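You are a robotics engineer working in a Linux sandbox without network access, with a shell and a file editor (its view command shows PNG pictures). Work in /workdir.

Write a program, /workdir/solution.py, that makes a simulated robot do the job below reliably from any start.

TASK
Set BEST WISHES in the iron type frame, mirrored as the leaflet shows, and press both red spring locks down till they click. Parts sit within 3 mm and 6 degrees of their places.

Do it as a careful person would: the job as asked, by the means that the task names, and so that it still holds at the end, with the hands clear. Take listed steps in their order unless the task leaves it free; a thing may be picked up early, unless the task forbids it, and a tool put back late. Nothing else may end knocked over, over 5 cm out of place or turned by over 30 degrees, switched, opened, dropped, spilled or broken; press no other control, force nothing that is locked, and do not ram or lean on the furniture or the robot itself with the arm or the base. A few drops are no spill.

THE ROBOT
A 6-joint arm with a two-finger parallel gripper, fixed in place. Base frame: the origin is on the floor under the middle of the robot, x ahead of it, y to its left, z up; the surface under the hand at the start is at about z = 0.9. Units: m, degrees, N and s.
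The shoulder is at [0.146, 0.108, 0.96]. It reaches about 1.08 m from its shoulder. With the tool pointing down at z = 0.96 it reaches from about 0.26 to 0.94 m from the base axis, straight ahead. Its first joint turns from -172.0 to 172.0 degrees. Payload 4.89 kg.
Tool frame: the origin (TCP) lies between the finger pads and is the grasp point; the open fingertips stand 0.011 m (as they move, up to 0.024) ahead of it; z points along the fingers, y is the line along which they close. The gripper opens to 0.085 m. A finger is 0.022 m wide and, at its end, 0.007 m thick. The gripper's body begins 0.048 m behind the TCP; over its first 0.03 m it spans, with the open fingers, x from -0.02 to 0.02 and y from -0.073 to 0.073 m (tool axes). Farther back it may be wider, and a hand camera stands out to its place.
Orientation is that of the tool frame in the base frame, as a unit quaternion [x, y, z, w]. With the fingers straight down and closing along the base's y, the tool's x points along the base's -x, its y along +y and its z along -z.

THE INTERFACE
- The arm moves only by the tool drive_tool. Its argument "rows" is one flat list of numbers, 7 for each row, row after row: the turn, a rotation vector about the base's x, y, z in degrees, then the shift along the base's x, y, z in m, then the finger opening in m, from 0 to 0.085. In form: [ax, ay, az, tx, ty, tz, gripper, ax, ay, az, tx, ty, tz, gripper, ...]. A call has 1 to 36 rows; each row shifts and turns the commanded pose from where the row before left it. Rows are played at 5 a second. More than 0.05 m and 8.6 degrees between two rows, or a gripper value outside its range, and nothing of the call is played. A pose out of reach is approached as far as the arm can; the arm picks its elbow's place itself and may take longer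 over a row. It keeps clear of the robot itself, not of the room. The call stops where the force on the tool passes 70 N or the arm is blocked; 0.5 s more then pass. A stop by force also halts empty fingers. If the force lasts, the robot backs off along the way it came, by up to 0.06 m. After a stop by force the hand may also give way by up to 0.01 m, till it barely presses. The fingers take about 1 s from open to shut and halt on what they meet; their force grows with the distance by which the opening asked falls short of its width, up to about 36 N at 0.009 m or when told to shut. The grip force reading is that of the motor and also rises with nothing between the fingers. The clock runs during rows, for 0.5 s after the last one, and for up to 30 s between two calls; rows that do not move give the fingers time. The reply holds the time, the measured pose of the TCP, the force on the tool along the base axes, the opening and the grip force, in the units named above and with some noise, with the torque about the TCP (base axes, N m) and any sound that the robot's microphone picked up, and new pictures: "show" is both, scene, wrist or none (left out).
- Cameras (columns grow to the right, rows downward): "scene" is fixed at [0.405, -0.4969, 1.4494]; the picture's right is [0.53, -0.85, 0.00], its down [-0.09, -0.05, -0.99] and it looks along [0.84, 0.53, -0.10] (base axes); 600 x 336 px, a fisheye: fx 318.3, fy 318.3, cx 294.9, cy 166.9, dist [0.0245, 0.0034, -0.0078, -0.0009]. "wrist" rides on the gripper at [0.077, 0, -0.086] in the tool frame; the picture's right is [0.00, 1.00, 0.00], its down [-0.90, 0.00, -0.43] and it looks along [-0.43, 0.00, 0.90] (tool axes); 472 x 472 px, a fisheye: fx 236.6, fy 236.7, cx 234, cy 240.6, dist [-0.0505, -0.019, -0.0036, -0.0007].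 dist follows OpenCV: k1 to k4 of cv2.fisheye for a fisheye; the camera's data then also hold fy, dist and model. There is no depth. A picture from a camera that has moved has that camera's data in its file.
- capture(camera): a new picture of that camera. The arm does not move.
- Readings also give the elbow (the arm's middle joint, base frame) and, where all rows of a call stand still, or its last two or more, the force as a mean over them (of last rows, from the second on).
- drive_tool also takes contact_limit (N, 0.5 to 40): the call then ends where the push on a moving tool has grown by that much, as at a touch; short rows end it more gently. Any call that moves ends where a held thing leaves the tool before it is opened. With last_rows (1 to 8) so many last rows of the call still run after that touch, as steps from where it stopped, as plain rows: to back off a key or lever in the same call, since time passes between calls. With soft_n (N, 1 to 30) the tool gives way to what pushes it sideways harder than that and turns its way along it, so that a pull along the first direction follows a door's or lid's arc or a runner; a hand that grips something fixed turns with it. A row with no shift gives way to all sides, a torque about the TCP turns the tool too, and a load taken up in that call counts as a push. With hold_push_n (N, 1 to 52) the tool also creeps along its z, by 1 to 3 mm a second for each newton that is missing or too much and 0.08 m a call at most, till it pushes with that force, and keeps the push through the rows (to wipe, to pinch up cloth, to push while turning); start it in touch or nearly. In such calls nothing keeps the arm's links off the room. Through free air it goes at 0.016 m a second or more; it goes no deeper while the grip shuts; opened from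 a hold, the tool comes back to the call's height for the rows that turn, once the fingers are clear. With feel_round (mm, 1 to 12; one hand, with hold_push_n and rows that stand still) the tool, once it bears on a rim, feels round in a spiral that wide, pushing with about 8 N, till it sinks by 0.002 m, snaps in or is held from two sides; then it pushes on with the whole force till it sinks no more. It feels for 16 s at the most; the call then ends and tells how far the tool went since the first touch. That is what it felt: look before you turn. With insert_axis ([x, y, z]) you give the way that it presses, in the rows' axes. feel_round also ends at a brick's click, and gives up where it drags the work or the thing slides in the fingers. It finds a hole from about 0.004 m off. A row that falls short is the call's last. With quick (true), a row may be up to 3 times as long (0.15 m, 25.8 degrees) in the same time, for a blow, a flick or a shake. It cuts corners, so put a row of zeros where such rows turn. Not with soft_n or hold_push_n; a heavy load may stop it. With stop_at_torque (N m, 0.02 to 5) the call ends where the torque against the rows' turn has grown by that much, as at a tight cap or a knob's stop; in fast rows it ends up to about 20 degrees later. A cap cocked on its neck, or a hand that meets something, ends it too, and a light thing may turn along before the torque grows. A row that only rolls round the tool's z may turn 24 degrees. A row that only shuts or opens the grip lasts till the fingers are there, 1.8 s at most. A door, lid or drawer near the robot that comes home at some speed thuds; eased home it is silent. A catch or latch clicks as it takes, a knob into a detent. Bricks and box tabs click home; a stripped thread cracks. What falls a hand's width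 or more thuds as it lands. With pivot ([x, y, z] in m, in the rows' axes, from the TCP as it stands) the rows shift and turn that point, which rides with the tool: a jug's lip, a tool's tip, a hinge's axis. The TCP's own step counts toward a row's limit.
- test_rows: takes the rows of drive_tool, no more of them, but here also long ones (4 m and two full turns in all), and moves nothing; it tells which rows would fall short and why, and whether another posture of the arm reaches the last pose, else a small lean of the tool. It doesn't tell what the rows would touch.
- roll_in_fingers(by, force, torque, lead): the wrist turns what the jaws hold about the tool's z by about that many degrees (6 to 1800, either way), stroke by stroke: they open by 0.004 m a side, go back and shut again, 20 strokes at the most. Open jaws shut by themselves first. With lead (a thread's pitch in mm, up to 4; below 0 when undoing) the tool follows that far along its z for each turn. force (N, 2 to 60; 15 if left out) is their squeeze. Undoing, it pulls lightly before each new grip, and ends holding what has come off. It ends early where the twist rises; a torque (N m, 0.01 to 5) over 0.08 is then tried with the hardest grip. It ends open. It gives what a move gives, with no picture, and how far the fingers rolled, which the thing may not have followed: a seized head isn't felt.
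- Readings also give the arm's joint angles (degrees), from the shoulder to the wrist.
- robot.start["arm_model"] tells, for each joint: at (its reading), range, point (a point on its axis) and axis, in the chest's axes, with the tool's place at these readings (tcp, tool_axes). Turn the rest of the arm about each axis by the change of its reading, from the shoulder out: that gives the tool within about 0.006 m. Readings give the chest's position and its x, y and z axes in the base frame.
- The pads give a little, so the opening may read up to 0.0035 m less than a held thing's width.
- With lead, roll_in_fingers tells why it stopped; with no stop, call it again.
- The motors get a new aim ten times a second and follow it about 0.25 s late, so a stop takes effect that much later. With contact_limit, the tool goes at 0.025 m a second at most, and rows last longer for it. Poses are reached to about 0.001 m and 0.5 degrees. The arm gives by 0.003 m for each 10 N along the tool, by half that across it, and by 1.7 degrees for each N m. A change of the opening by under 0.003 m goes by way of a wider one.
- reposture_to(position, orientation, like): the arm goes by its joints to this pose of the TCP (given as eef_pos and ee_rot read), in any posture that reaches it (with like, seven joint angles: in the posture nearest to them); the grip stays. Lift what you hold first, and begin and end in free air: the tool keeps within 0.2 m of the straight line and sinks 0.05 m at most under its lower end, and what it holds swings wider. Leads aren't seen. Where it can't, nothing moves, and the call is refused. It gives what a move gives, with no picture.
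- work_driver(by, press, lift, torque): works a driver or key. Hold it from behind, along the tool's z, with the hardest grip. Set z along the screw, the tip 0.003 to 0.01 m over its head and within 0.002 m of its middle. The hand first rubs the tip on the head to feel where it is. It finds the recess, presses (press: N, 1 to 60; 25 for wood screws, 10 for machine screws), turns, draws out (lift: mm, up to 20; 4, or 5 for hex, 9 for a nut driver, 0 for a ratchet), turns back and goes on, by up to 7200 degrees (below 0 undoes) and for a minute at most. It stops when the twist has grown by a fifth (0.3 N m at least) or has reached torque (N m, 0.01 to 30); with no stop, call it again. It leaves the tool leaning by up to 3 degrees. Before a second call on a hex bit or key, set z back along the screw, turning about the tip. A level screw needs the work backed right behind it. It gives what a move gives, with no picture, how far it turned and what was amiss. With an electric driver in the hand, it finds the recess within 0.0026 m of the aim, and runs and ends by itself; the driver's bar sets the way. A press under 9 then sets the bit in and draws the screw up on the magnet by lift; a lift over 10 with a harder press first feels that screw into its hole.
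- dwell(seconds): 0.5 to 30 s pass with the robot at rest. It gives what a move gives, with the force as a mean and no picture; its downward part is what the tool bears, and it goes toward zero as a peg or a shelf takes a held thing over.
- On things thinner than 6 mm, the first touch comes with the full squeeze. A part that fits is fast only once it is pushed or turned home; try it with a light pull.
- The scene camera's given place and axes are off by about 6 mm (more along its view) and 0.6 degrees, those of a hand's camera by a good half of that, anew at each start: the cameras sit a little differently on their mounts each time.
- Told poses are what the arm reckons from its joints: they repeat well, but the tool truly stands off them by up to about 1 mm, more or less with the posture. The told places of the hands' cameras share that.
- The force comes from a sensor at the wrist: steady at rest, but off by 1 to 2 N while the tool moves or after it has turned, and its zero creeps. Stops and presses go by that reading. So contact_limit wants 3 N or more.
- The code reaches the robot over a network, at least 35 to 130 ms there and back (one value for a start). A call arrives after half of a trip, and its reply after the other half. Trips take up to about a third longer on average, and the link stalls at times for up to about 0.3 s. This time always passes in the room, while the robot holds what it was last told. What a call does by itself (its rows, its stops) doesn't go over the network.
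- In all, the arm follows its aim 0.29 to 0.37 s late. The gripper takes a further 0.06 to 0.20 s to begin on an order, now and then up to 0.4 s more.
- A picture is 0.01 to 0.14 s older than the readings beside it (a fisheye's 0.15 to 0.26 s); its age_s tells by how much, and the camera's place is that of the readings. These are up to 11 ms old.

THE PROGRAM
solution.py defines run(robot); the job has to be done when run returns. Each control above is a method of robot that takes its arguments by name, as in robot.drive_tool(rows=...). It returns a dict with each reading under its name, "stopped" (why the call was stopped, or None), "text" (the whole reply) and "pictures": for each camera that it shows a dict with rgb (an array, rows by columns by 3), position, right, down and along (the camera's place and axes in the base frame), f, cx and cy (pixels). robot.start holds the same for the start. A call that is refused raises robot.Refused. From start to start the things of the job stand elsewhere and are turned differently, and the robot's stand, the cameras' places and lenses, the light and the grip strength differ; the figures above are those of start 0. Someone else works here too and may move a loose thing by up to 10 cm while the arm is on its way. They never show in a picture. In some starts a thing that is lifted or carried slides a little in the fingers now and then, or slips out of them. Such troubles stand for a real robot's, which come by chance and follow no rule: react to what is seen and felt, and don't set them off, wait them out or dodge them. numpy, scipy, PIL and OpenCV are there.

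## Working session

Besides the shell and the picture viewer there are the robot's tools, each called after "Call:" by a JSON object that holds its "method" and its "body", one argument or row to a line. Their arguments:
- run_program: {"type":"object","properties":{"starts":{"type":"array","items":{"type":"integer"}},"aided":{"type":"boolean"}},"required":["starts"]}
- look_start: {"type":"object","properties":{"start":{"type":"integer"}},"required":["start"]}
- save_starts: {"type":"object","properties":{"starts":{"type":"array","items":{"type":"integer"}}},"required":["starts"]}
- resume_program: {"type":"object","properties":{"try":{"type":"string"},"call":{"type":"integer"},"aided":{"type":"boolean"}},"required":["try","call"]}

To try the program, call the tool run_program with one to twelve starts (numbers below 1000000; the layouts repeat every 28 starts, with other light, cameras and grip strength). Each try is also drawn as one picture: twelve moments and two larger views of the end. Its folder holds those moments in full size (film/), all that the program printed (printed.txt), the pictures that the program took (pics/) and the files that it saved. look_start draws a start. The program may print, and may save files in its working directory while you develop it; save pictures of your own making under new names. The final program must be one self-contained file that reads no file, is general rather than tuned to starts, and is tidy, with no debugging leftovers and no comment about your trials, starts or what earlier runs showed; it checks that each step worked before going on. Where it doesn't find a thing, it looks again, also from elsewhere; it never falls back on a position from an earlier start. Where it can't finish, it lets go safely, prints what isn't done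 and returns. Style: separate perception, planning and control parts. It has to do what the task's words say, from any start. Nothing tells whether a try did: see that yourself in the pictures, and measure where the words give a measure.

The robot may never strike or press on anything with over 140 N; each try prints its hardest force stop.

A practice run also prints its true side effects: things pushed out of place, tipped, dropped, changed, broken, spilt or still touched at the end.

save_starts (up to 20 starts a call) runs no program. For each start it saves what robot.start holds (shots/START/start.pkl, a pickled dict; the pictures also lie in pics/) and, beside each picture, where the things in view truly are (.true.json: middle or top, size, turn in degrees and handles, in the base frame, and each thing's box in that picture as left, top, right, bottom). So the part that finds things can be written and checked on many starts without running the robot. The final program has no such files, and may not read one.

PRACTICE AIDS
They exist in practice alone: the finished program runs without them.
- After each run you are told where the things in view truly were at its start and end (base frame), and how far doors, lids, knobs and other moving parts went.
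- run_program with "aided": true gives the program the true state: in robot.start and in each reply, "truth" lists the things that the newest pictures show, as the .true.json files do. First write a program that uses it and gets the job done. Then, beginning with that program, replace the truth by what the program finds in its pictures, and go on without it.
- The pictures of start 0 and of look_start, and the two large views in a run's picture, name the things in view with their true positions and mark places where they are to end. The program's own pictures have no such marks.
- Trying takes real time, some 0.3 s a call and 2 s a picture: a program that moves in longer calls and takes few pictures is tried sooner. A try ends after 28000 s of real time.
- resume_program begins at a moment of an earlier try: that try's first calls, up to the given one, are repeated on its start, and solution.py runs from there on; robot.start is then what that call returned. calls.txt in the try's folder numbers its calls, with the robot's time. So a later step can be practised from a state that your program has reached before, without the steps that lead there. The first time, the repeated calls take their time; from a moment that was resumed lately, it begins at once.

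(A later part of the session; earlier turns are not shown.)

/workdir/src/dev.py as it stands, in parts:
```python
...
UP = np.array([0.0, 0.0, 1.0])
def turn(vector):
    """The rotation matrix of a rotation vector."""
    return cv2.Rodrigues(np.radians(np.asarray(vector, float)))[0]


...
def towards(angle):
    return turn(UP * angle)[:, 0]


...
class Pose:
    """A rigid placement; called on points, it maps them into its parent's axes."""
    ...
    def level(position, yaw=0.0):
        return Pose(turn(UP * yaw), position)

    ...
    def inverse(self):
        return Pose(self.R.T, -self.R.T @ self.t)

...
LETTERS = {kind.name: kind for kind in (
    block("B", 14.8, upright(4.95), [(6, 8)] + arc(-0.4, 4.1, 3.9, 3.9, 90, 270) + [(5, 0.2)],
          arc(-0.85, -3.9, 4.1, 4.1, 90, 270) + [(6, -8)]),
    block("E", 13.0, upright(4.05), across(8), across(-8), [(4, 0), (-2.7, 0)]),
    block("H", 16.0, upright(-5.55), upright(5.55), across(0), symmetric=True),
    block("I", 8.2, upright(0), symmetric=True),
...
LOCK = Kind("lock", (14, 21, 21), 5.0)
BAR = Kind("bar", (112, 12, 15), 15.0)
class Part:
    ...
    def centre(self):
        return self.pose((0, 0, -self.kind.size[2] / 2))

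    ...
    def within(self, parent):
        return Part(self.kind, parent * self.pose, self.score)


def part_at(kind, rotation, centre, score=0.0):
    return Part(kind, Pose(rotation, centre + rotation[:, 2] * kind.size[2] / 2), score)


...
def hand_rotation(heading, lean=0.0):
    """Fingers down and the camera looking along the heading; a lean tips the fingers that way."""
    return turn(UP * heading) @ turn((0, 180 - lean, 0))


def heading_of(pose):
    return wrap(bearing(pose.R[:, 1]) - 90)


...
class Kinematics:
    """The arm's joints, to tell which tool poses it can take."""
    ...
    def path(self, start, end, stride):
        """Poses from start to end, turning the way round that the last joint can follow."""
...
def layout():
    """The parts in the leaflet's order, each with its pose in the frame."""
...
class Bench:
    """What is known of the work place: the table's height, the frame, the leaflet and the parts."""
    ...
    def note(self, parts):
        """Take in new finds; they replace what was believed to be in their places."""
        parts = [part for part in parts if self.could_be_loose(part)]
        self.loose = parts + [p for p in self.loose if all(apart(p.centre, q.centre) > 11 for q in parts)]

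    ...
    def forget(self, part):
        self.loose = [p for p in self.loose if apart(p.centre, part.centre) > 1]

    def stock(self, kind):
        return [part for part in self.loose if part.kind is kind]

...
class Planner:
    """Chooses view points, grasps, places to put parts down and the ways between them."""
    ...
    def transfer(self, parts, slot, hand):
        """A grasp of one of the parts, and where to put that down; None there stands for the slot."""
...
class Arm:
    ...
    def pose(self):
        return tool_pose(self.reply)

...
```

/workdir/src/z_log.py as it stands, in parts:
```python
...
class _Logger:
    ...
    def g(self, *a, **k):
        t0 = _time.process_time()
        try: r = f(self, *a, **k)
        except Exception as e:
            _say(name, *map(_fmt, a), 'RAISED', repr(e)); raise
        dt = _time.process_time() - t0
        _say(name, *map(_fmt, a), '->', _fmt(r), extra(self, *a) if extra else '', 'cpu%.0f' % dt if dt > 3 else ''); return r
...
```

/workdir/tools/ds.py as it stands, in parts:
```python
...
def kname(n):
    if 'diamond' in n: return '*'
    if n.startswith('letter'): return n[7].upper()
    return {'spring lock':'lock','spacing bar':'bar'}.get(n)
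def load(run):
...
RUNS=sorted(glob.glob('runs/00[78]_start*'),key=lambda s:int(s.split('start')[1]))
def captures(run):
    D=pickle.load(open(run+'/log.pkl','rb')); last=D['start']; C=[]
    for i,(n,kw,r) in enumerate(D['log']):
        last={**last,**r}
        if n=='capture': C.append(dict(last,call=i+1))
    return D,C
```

Call:
{"method": "run_program", "body": {
  "starts": [1,4,5],
  "aided": true
}}

```text
start 1: the program ran to its end; ended at 687 s after 367 calls; force stops 0; side effects: none; picture: runs/015_start1/film.png
truly, at the start (base frame, m): spacing bar middle [0.853, -0.061, 0.907], turned -49.0 degrees; diamond block middle [0.734, -0.197, 0.912], turned -46.0 degrees; letter t block middle [0.267, -0.252, 0.907], turned -14.0 degrees; letter s block middle [0.676, -0.226, 0.912], turned -10.0 degrees; letter e block middle [0.417, -0.443, 0.912], turned 155.0 degrees; letter b block middle [0.521, -0.044, 0.912], turned 59.0 degrees; diamond block middle [0.444, -0.048, 0.912], turned 102.0 degrees; letter s block middle [0.608, 0.03, 0.916], turned -79.0 degrees; letter e block middle [0.345, -0.392, 0.912], turned -64.0 degrees; letter h block middle [0.467, -0.154, 0.912], turned 117.0 degrees; letter s block middle [0.477, -0.297, 0.916], turned 169.0 degrees; letter i block middle [0.465, -0.48, 0.912], turned 166.0 degrees; letter w block middle [0.699, -0.072, 0.916], turned 131.0 degrees; spring lock middle [0.387, -0.088, 0.91], turned -32.0 degrees; spring lock middle [0.436, -0.106, 0.91], turned -124.0 degrees; type tray middle [0.641, 0.007, 0.905], turned -133.0 degrees
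truly, at the end (base frame, m): spacing bar middle [0.577, -0.18, 0.92], turned -135.0 degrees; letter t block middle [0.442, -0.047, 0.907], turned 95.0 degrees; letter s block middle [0.676, -0.226, 0.912], turned -10.0 degrees; letter e block middle [0.417, -0.443, 0.912], turned 155.0 degrees; letter b block middle [0.521, -0.044, 0.912], turned 59.0 degrees; diamond block middle [0.619, -0.162, 0.925], turned 45.0 degrees; letter s block middle [0.608, 0.03, 0.916], turned -79.0 degrees; letter e block middle [0.345, -0.392, 0.912], turned -64.0 degrees; letter h block middle [0.467, -0.154, 0.912], turned 117.0 degrees; letter s block middle [0.477, -0.297, 0.916], turned 169.0 degrees; letter i block middle [0.465, -0.48, 0.912], turned 166.0 degrees; letter w block middle [0.699, -0.072, 0.916], turned 131.0 degrees; spring lock middle [0.387, -0.088, 0.91], turned -32.0 degrees; spring lock middle [0.436, -0.106, 0.91], turned -124.0 degrees; iron type frame middle [0.576, -0.18, 0.911], turned -135.0 degrees; type tray middle [0.641, 0.007, 0.905], turned -133.0 degrees
Stopped: Failure('the T would not go into its place')
Not done: set T, set S, set E, set B, set *, set S, set E, set H, set S, set I, set W, set lock, set lock, click a lock, click a lock

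start 4: the program ran to its end; ended at 416 s after 241 calls; force stops 0; side effects: none; picture: runs/015_start4/film.png
truly, at the start (base frame, m): spacing bar middle [0.609, -0.053, 0.907], turned -137.0 degrees; diamond block middle [0.898, -0.049, 0.916], turned -46.0 degrees; letter t block middle [0.496, -0.018, 0.912], turned -52.0 degrees; letter s block middle [0.863, -0.14, 0.912], turned -96.0 degrees; letter e block middle [0.517, -0.144, 0.916], turned 34.0 degrees; letter b block middle [0.778, 0.229, 0.912], turned 91.0 degrees; diamond block middle [0.569, -0.018, 0.912], turned 161.0 degrees; letter e block middle [0.609, -0.3, 0.916], turned 162.0 degrees; letter h block middle [1.0, -0.059, 0.912], turned 89.0 degrees; letter s block middle [0.594, 0.013, 0.912], turned -126.0 degrees; letter i block middle [0.427, -0.135, 0.912], turned -49.0 degrees; letter w block middle [1.025, -0.01, 0.912], turned -4.0 degrees; spring lock middle [0.718, 0.022, 0.91], turned 163.0 degrees; spring lock middle [0.515, -0.055, 0.91], turned 10.0 degrees; letter o block middle [0.505, -0.248, 0.916], turned -147.0 degrees; type tray middle [0.543, -0.253, 0.905], turned -141.0 degrees
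truly, at the end (base frame, m): spacing bar middle [0.718, -0.109, 0.92], turned -135.0 degrees; diamond block middle [0.71, -0.141, 0.925], turned 45.0 degrees; letter t block middle [0.75, -0.101, 0.925], turned -135.0 degrees; letter s block middle [0.74, -0.111, 0.925], turned 45.0 degrees; letter e block middle [0.73, -0.12, 0.925], turned -135.0 degrees; letter b block middle [0.72, -0.13, 0.925], turned -135.0 degrees; diamond block middle [0.761, -0.091, 0.925], turned -135.0 degrees; letter s block middle [0.873, 0.141, 0.907], turned -128.0 degrees; letter e block middle [0.727, -0.075, 0.925], turned -135.0 degrees; letter h block middle [1.0, -0.059, 0.912], turned 89.0 degrees; letter s block middle [0.737, -0.066, 0.925], turned 45.0 degrees; letter i block middle [0.427, -0.135, 0.912], turned -49.0 degrees; letter w block middle [1.025, -0.01, 0.912], turned -4.0 degrees; spring lock middle [0.718, 0.022, 0.91], turned 163.0 degrees; spring lock middle [0.515, -0.055, 0.91], turned 10.0 degrees; letter l block middle [0.88, 0.041, 0.916], turned -138.0 degrees
Stopped: Failure('the H cannot be gripped where it is')
Not done: set H, set S, set I, set W, set lock, set lock, click a lock, click a lock

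start 5: the program ran to its end; ended at 325 s after 178 calls; force stops 0; side effects: none; picture: runs/015_start5/film.png
truly, at the start (base frame, m): spacing bar middle [0.605, -0.128, 0.907], turned -131.0 degrees; letter t block middle [0.492, -0.14, 0.912], turned 140.0 degrees; letter s block middle [0.804, 0.073, 0.912], turned -163.0 degrees; letter e block middle [0.595, -0.05, 0.912], turned 86.0 degrees; letter b block middle [0.634, -0.015, 0.912], turned 107.0 degrees; diamond block middle [0.424, -0.358, 0.912], turned 61.0 degrees; letter s block middle [0.83, -0.218, 0.912], turned 30.0 degrees; letter e block middle [0.4, -0.208, 0.912], turned 108.0 degrees; letter h block middle [0.751, 0.013, 0.916], turned -125.0 degrees; letter s block middle [0.574, -0.4, 0.916], turned 156.0 degrees; letter i block middle [0.434, -0.246, 0.912], turned 40.0 degrees; letter w block middle [0.69, -0.08, 0.912], turned -47.0 degrees; spring lock middle [0.386, -0.258, 0.91], turned -168.0 degrees; spring lock middle [0.542, -0.116, 0.91], turned 31.0 degrees
truly, at the end (base frame, m): spacing bar middle [0.682, -0.215, 0.92], turned 45.0 degrees; diamond block middle [1.024, -0.194, 0.912], turned -44.0 degrees; letter t block middle [0.714, -0.207, 0.925], turned -135.0 degrees; letter s block middle [0.704, -0.217, 0.925], turned 45.0 degrees; letter e block middle [0.595, -0.05, 0.912], turned 86.0 degrees; letter b block middle [0.685, -0.237, 0.925], turned -135.0 degrees; diamond block middle [0.725, -0.197, 0.925], turned -135.0 degrees; letter s block middle [0.83, -0.218, 0.912], turned 30.0 degrees; letter e block middle [0.695, -0.226, 0.925], turned -135.0 degrees; letter h block middle [0.751, 0.013, 0.916], turned -125.0 degrees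; letter s block middle [0.574, -0.4, 0.916], turned 156.0 degrees; letter i block middle [0.434, -0.246, 0.912], turned 40.0 degrees; letter w block middle [0.69, -0.08, 0.912], turned -47.0 degrees; spring lock middle [0.386, -0.258, 0.91], turned -168.0 degrees; spring lock middle [0.542, -0.116, 0.91], turned 31.0 degrees; letter l block middle [0.844, -0.065, 0.916], turned -138.0 degrees
Stopped: Failure('the * cannot be gripped where it is')
Not done: set *, set S, set E, set H, set S, set I, set W, set lock, set lock, click a lock, click a lock
```

```bash
cd /workdir; cut -c1-150 runs/015_start1/trace.txt | sed -n '3p;12,30p'; grep -h "take_stock\|!" runs/015_start[45]/trace.txt | cut -c1-200; tail -qn1 runs/015_start[45]/trace.txt
```

```text
c61 t98 take_stock . . -> None T~[ 269.7 -167.6    7.2] 0.29 | **BEEHILOSSSTWbll cpu45
c101 t187 sits *[-43.5  16.9  24.5] 0.00 . -> True 0.94 [-0.1  0.4] -0.4 
c114 t212 examine T~[ 269.7 -167.6    7.2] 0.29 -105.0 -> T~[ 270.  -168.3    7.2] 0.94  
c118 t221 pick G(T~[ 270.  -168.3    7.2] 0.94 h-63 l0 w21) -> True w21.1 
c123 t229 put_down [   0.  -190.    27.7] -> None  
c136 t255 examine T~[  -0.4 -189.6    7.1] 0.94 -179.8 -> T~[   0.9 -189.5    7.1] 0.96  
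c140 t263 pick G(T~[   0.9 -189.5    7.1] 0.96 h-45 l0 w21) -> True w21.1 
c145 t270 put_down [   0.  -190.    27.7] -> None  
c158 t295 examine T~[  -0.5 -189.5    6.7] 0.96 -179.8 -> T~[  -1.4 -190.     6.7] 0.96  cpu4
c162 t304 pick G(T~[  -1.4 -190.     6.7] 0.96 h-43 l0 w21) -> True w21.1 
c167 t312 put_down [   0.  -190.    27.7] -> None  
c180 t337 examine T~[   0.2 -190.2    7.6] 0.96 -179.8 -> T~[   0.  -190.     7.6] 0.96  cpu3
c184 t346 pick G(T~[   0.  -190.     7.6] 0.96 h-43 l0 w21) -> True w21.1 
c189 t353 put_down [   0.  -190.    27.7] -> None  
c202 t378 examine T~[   0.1 -190.1    7.3] 0.96 -179.8 -> T~[  -0.  -189.9    7.3] 0.95  cpu3
c206 t387 pick G(T~[  -0.  -189.9    7.3] 0.95 h-43 l0 w21) -> True w21.1 
c211 t395 put_down [   0.  -190.    27.7] -> None  
c224 t420 examine T~[  -0.4 -189.6    7.5] 0.95 -179.8 -> T~[  -1.2 -188.7    7.5] 0.96  cpu3
c228 t429 pick G(T~[  -1.2 -188.7    7.5] 0.96 h-43 l0 w21) -> True w21.1 
c233 t436 put_down [   0.  -190.    27.7] -> None  
c64 t109 take_stock . . -> None S~[-285.8  -67.4    6.9] 0.37 | **BEEHILOSSSTWbll cpu43
c64 t109 take_stock . . -> None  | **BEEHILOSSSTWbll cpu31
c239 t412 examine H[-234.8  164.2   11.5] 0.90 45.1 -> H[-235.   164.1   11.5] 0.95  
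c176 t320 examine *[-256.6  227.1   11.5] 0.89 -134.8 -> *[-256.6  226.7   11.5] 0.94  
```

```bash
cd /workdir && cat > tools/plan.py <<'E'
import sys,json; sys.path.insert(0,'tools')
from ds import *
np.set_printoptions(precision=0)
KINDS={**LETTERS,'lock':LOCK,'bar':BAR}
def layouts():
    if os.path.exists('tools/layouts.pkl'): return pickle.load(open('tools/layouts.pkl','rb'))
    L={}
    for run in RUNS+sorted(glob.glob('runs/01[4-9]*')+glob.glob('runs/0[2-9]*')):
        s=int(run.split('start')[1]); D,C=captures(run); T={}
        for r in C[:31]:
            for t in r.get('truth',[]): T.setdefault((t['name'],tuple(t['centre'])),t)
        T=list(T.values())
        if sum(bool(kname(t['name'])) for t in T)==17: L[s]=(T,{k:v for k,v in D['start'].items() if k!='pictures'})
    pickle.dump(L,open('tools/layouts.pkl','wb')); return L
def world(T,start,side=1):
    b=Bench(); f=[t for t in T if t['name']=='iron type frame'][0]; b.frame=b.origin=Pose.level(1000*np.array([*f['centre'][:2],0.9]),f['yaw'])
    l=[t for t in T if t['name']=='type setting leaflet'][0]; b.leaflet=Pose.level(1000*np.array([*l['centre'][:2],0.9]),l['yaw'])*Pose.level((0,-93,0))
    for t in T:
        if kname(t['name']): b.loose.append(part_at(KINDS[kname(t['name'])],turn(UP*t['yaw'])@turn((0,side*t['tilt'],0)),np.r_[1000*np.array(t['centre'][:2]),500*sum(t['foot_top_z'])],0.95))
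    return b,Planner(Kinematics(start),b)
lean=lambda tool: round(np.degrees(np.arcsin(tool.R[:,2]@towards(heading_of(tool)))))
def solve(b,pl):
    hand=Pose(hand_rotation(0),(520,-150,1100)); out=[]
    for slot in layout():
        for k in range(6):
            parts=sorted(b.stock(slot.kind),key=lambda p:p.tumbles); t0=time.time(); g,rest=pl.transfer(parts,slot,hand); dt=time.time()-t0
            if g is None: out.append('FAIL %s%s r%.0f y%.0f'%(slot.kind.name,b.origin.inverse()(parts[0].centre),np.linalg.norm(parts[0].centre[:2]),parts[0].pose.yaw)); b.forget(parts[0]); break
            b.forget(g.part); hand=g.tool
            if rest is None: b.seated.append(slot); break
            b.note([g.hold.within(rest)]); out.append('%s%s:%d>%d%s'%(slot.kind.name,'~'*g.part.tumbles,lean(g.tool),lean(rest),'(%.0fs)'%dt if dt>2 else ''))
        else: out.append('LOOP '+slot.kind.name)
    return out
if __name__=='__main__':
    for s,(T,start) in sorted(layouts().items())[int(sys.argv[1])::2]: print(s,*solve(*world(T,start)),flush=True)
E
cat > tools/both.sh <<'E'
#!/bin/bash
export OMP_NUM_THREADS=1; cd /workdir; python "$1" 0 "${@:2}" > /tmp/a.txt 2>&1 & python "$1" 1 "${@:2}" > /tmp/b.txt 2>&1; wait; cat /tmp/a.txt /tmp/b.txt
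E
chmod +x tools/both.sh; python -c "
import sys; sys.path.insert(0,'tools')
from plan import *; print(sorted(layouts()))"; tools/both.sh tools/plan.py
```

```text
[0, 1, 2, 3, 4, 5, 7, 8, 9, 10, 11, 13, 14]
0 *:-15>-15 E~:-50>40
2
4 FAIL H[-235.  164.   12.] r1002 y89 S~:-50>40 W:28>28
7 B:0>0
9 *:-15>-15
11 *:0>0
14 H:-15>-15 S:40>40
1 T~:-50>40
3 FAIL B[-206.  219.   12.] r1008 y-89
5 FAIL *[-257.  226.   12.] r1042 y-44
8
10 S:-15>-15
13 H:0>0
```

```bash
cd /workdir; ls; ls src tools runs; wc -l src/*; cat tools/mk.sh; cat src/0_head.py src/a_geometry.py src/b_view.py
```

```text
__pycache__
old
pics
runs
shots
solution.py
src
start0
tools
v
runs:
002_start1
003_start18
004_start18
005_start0
005_start1
005_start12
005_start6
006_start18
007_start2
008_start0
008_start1
008_start10
008_start11
008_start13
008_start14
008_start3
008_start4
008_start5
008_start7
008_start8
008_start9
009_start8
010_start8
011_start8
012_start8
013_start0
014_start0
014_start1
014_start5
015_start1
015_start4
015_start5

src:
0_head.py
a_geometry.py
b_view.py
c_frame.py
core0.py
d_parts.py
dev.py
e_kinematics.py
f_plan.py
g_arm.py
h_job.py
x_collect.py
x_exp.py
x_exp2.py
z_log.py

tools:
base.py
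both.sh
bundle.py
cal.py
calls.py
crops.py
ds.py
ed.py
ff.py
fish.py
gl.py
gl2.py
gl3.py
layouts.pkl
leaf.py
mk.sh
mont.py
pics.py
plan.py
steps.py
t1.py
t10.py
t11.py
t12.py
t13.py
t14.py
t2.py
t3.py
t4.py
t5.py
t6.py
t7.py
t8.py
t9.py
truths.py
    28 src/0_head.py
    69 src/a_geometry.py
   123 src/b_view.py
    93 src/c_frame.py
    65 src/core0.py
   409 src/d_parts.py
  1583 src/dev.py
    84 src/e_kinematics.py
   283 src/f_plan.py
    89 src/g_arm.py
   405 src/h_job.py
    30 src/x_collect.py
   103 src/x_exp.py
   114 src/x_exp2.py
    67 src/z_log.py
  3545 total
#!/bin/bash
# mk.sh [final | extra parts] : build solution.py
cd /workdir
cat src/0_head.py src/[a-h]_*.py > src/dev.py
if [ "$1" = final ]; then cp src/dev.py solution.py; else cat src/dev.py "$@" src/z_log.py > solution.py; fi
python -m py_compile solution.py && wc -l solution.py
import collections
import functools
import itertools

import cv2
import numpy as np
from scipy import ndimage
from scipy.optimize import least_squares
from scipy.spatial import ConvexHull
from scipy.spatial.transform import Rotation

PLATE = (90.0, 65.0, 13.0)      # half length, half width and height of the frame's plate
POCKET = (51.0, 27.8)           # half length and half width
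NOTCH = (56.4, 6.3)
RIM = 23.0
CAMERA = np.array([77.0, 0.0, -86.0])       # the wrist camera's place in the tool frame
CAMERA_AXIS = np.array([-0.43, 0.0, 0.90])
TRAY_FLOOR, TRAY_RIM = 4.0, 11.0
FLOORS = (0.0, TRAY_FLOOR, PLATE[2], RIM, 28.0, 36.0)     # heights that a part may rest on
WORK_AREA = ((-360.0, -280.0), (462.0, 310.0))      # round the frame; other people's things lie beyond
HEADROOM = 43.0
STILL = ((0, 0, 0), (0, 0, 0))
LEAFLET = (420.0, 310.0, 30.0)  # width, length up its slope, and how far it leans back
CHASE = (66.0, 41.0)
FINGER = 22.0
SURE = 0.83                     # the least score of a find that is relied on
READ = 0.72                     # the least score of a mark that counts as seen
ROWS = ("*BEST*", "WISHES")
# ----------------------------------------------------------------------------
# Geometry. Lengths are in millimetres and angles in degrees throughout.
# ----------------------------------------------------------------------------

UP = np.array([0.0, 0.0, 1.0])


def turn(vector):
    """The rotation matrix of a rotation vector."""
    return cv2.Rodrigues(np.radians(np.asarray(vector, float)))[0]


def turn_vector(matrix):
    return Rotation.from_matrix(matrix).as_rotvec(degrees=True)


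def wrap(angle):
    return (angle + 180.0) % 360.0 - 180.0


def bearing(vector):
    return float(np.degrees(np.arctan2(vector[1], vector[0])))


def unit(vectors):
    return vectors / np.maximum(np.linalg.norm(vectors, axis=-1, keepdims=True), 1e-9)


def towards(angle):
    return turn(UP * angle)[:, 0]


def apart(first, second):
    """The level distance between two points."""
    return float(np.linalg.norm((first - second)[:2]))


def lattice(*axes):
    """All combinations of the given coordinates, as rows."""
    return np.stack(np.meshgrid(*axes, indexing="ij"), -1).reshape(-1, len(axes)).astype(float)


class Pose:
    """A rigid placement; called on points, it maps them into its parent's axes."""

    def __init__(self, rotation=None, position=(0, 0, 0)):
        self.R = np.eye(3) if rotation is None else np.array(rotation, float)
        self.t = np.array(position, float)

    @staticmethod
    def level(position, yaw=0.0):
        return Pose(turn(UP * yaw), position)

    def __mul__(self, other):
        return Pose(self.R @ other.R, self(other.t))

    def __call__(self, points):
        return np.asarray(points, float) @ self.R.T + self.t

    def inverse(self):
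        return Pose(self.R.T, -self.R.T @ self.t)

    def moved(self, shift, spin=(0, 0, 0)):
        """Shifted along the parent's axes, and turned about them where it stands."""
        return Pose(turn(spin) @ self.R, self.t + shift)

    @property
    def yaw(self):
        return bearing(self.R[:, 0])
# ----------------------------------------------------------------------------
# Perception
# ----------------------------------------------------------------------------

def tool_pose(reply):
    return Pose(Rotation.from_quat(reply["ee_rot"]).as_matrix(), 1000 * np.array(reply["eef_pos"]))


class View:
    """One picture of the wrist camera and the place that it was taken from."""

    def __init__(self, reply, mount=None):
        self.picture = picture = reply["pictures"]["wrist"]
        self.tool = tool_pose(reply)
        self.opening = 1000 * reply["grip_width"]
        self.told_axes = np.array([picture[k] for k in ("right", "down", "along")], float).T
        self.rgb = np.asarray(picture["rgb"], np.float32)
        self.maps = {}
        told_offset = (1000 * np.array(picture["position"]) - self.tool.t) @ self.told_axes
        self.remount(np.r_[told_offset, 0, 0, 0] if mount is None else mount)

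    def remount(self, mount):
        """Set the camera's offset from the TCP and its twist against its told axes."""
        self.mount = mount
        self.camera = Pose(self.told_axes, self.tool.t) * Pose(turn(mount[3:]), mount[:3])

    def project(self, points):
        local = (np.asarray(points, float) - self.camera.t) @ self.camera.R
        radius = np.maximum(np.hypot(local[..., 0], local[..., 1]), 1e-9)
        angle = np.minimum(np.arctan2(radius, local[..., 2]), 1.3)
        (k1, k2, k3, k4), square = self.picture["dist"], angle * angle
        scale = angle * (1 + square * (k1 + square * (k2 + square * (k3 + square * k4)))) / radius
        return np.stack([self.picture["cx"] + self.picture["f"] * scale * local[..., 0],
                         self.picture["cy"] + self.picture["fy"] * scale * local[..., 1]], -1)

    def feature(self, name):
        if name not in self.maps:
            red, green, blue = np.moveaxis(self.rgb + 4, 2, 0)
            self.maps[name] = np.ascontiguousarray({
                "light": lambda: (red + green) / 2,
                "bare": lambda: red - 0.55 * blue,
                "ink": lambda: -np.log(np.maximum(red - 0.55 * blue, 1) + 8),
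                "wood": lambda: red - blue,
                "warmth": lambda: np.log(red / blue),
                "red": lambda: red - green,
                "redness": lambda: np.log(red / green),
                "clear": self.unmasked}[name](), np.float32)
        return self.maps[name]

    def wood_redness(self):
        wood = (self.feature("warmth") > 0.25) & (self.feature("clear") > 0.5)
        return float(np.median(self.feature("redness")[wood])) if wood.any() else 0.15

    def unmasked(self):
        """1 where the picture shows the room, 0 on the hand and outside the lens's circle."""
        mask = np.zeros(self.rgb.shape[:2], np.uint8)
        centre = int(self.picture["cx"]), int(self.picture["cy"])
        cv2.circle(mask, centre, min(mask.shape) // 2 - 10, 1, -1)
        for low, high in hand_boxes(self.opening)[:-2]:
            for ys in itertools.pairwise(np.linspace(low[1], high[1], 2 + int((high[1] - low[1]) / 20))):
                pixels = self.project(self.tool(lattice((low[0], high[0]), ys, (low[2], high[2]))))
                cv2.fillConvexPoly(mask, cv2.convexHull(np.round(pixels).astype(np.int32)), 0)
        return mask

    def at_pixels(self, name, pixels):
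        flat = pixels.reshape(-1, pixels.shape[-2], 2).astype(np.float32)
        method = cv2.INTER_NEAREST if name == "clear" else cv2.INTER_CUBIC
        return cv2.remap(self.feature(name), flat, None, method).reshape(pixels.shape[:-1])

    def sample(self, name, points):
        return self.at_pixels(name, self.project(points))

    def shows(self, points):
        return self.sample("clear", np.atleast_2d(points)) > 0.5

    def edges(self, name, points, along, outward, reach, sign=1):
        """Seek, across each modelled edge point, the steepest outward rise of a feature.

        Gives the pixels found, the picture's normals there and the slopes."""
        pixels = self.project(points)
        tangent = unit(self.project(points + 0.1 * along) - pixels)
        normal = tangent[:, ::-1] * [1, -1]
        normal *= np.sign(((self.project(points + 0.1 * outward) - pixels) * normal).sum(1))[:, None]
        steps = np.arange(-reach - 2, reach + 2.01, 0.25)
        line = pixels[:, None] + steps[:, None] * normal[:, None]
        profile = np.mean([self.at_pixels(name, line + side * tangent[:, None])
                           for side in (-1.5, -0.5, 0.5, 1.5)], 0)
        slope = 4 * sign * ndimage.gaussian_filter1d(profile, 2.5, axis=1, order=1, mode="nearest")
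        peak = 8 + slope[:, 8:-8].argmax(1)
        before, top, after = (slope[np.arange(len(peak)), peak + k] for k in (-1, 0, 1))
        bend = np.minimum(before - 2 * top + after, -1e-6)
        offset = steps[peak] + 0.25 * np.clip(0.5 * (before - after) / bend, -1, 1)
        found = pixels + offset[:, None] * normal
        valid = (top >= before) & (top >= after) & (self.at_pixels("clear", found) > 0.5)
        return found, normal, np.where(valid, top, 0)


def hand_boxes(opening):
    """Boxes (low and high corner, tool axes) that hold the fingers, the body and the camera."""
    half, tip = opening / 2, fingertip_reach(opening)
    boxes = []
    for side in (-1, 1):
        for width, inner, outer, back, front in ((11, half, half + 7, 14, 0),
                                                 (11, half, half + 13, 36, 14),
                                                 (19, half + 4, half + 30, 62, 36)):
            ys = sorted((side * inner, side * outer))
            boxes.append(((-width, ys[0], tip - back), (width, ys[1], tip - front)))
    boxes.append(((-20, -66, -78), (20, 66, -48)))
    boxes.append(((-57, -45, -300), (44, 45, -78)))
    boxes.append(((44, -20, -130), (100, 20, -84)))
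    return boxes


def fingertip_reach(opening):
    """How far the fingertips stand ahead of the TCP."""
    return float(np.interp(opening, (0, 20, 40, 60, 85), (23.7, 23.4, 21.7, 18.2, 11.0)))


def box_points(low, high, spacing):
    """Points spread over the faces of a box."""
    points = lattice(*(np.linspace(a, b, 2 + int((b - a) / spacing)) for a, b in zip(low, high)))
    return points[(np.isclose(points, low) | np.isclose(points, high)).any(1)]
```

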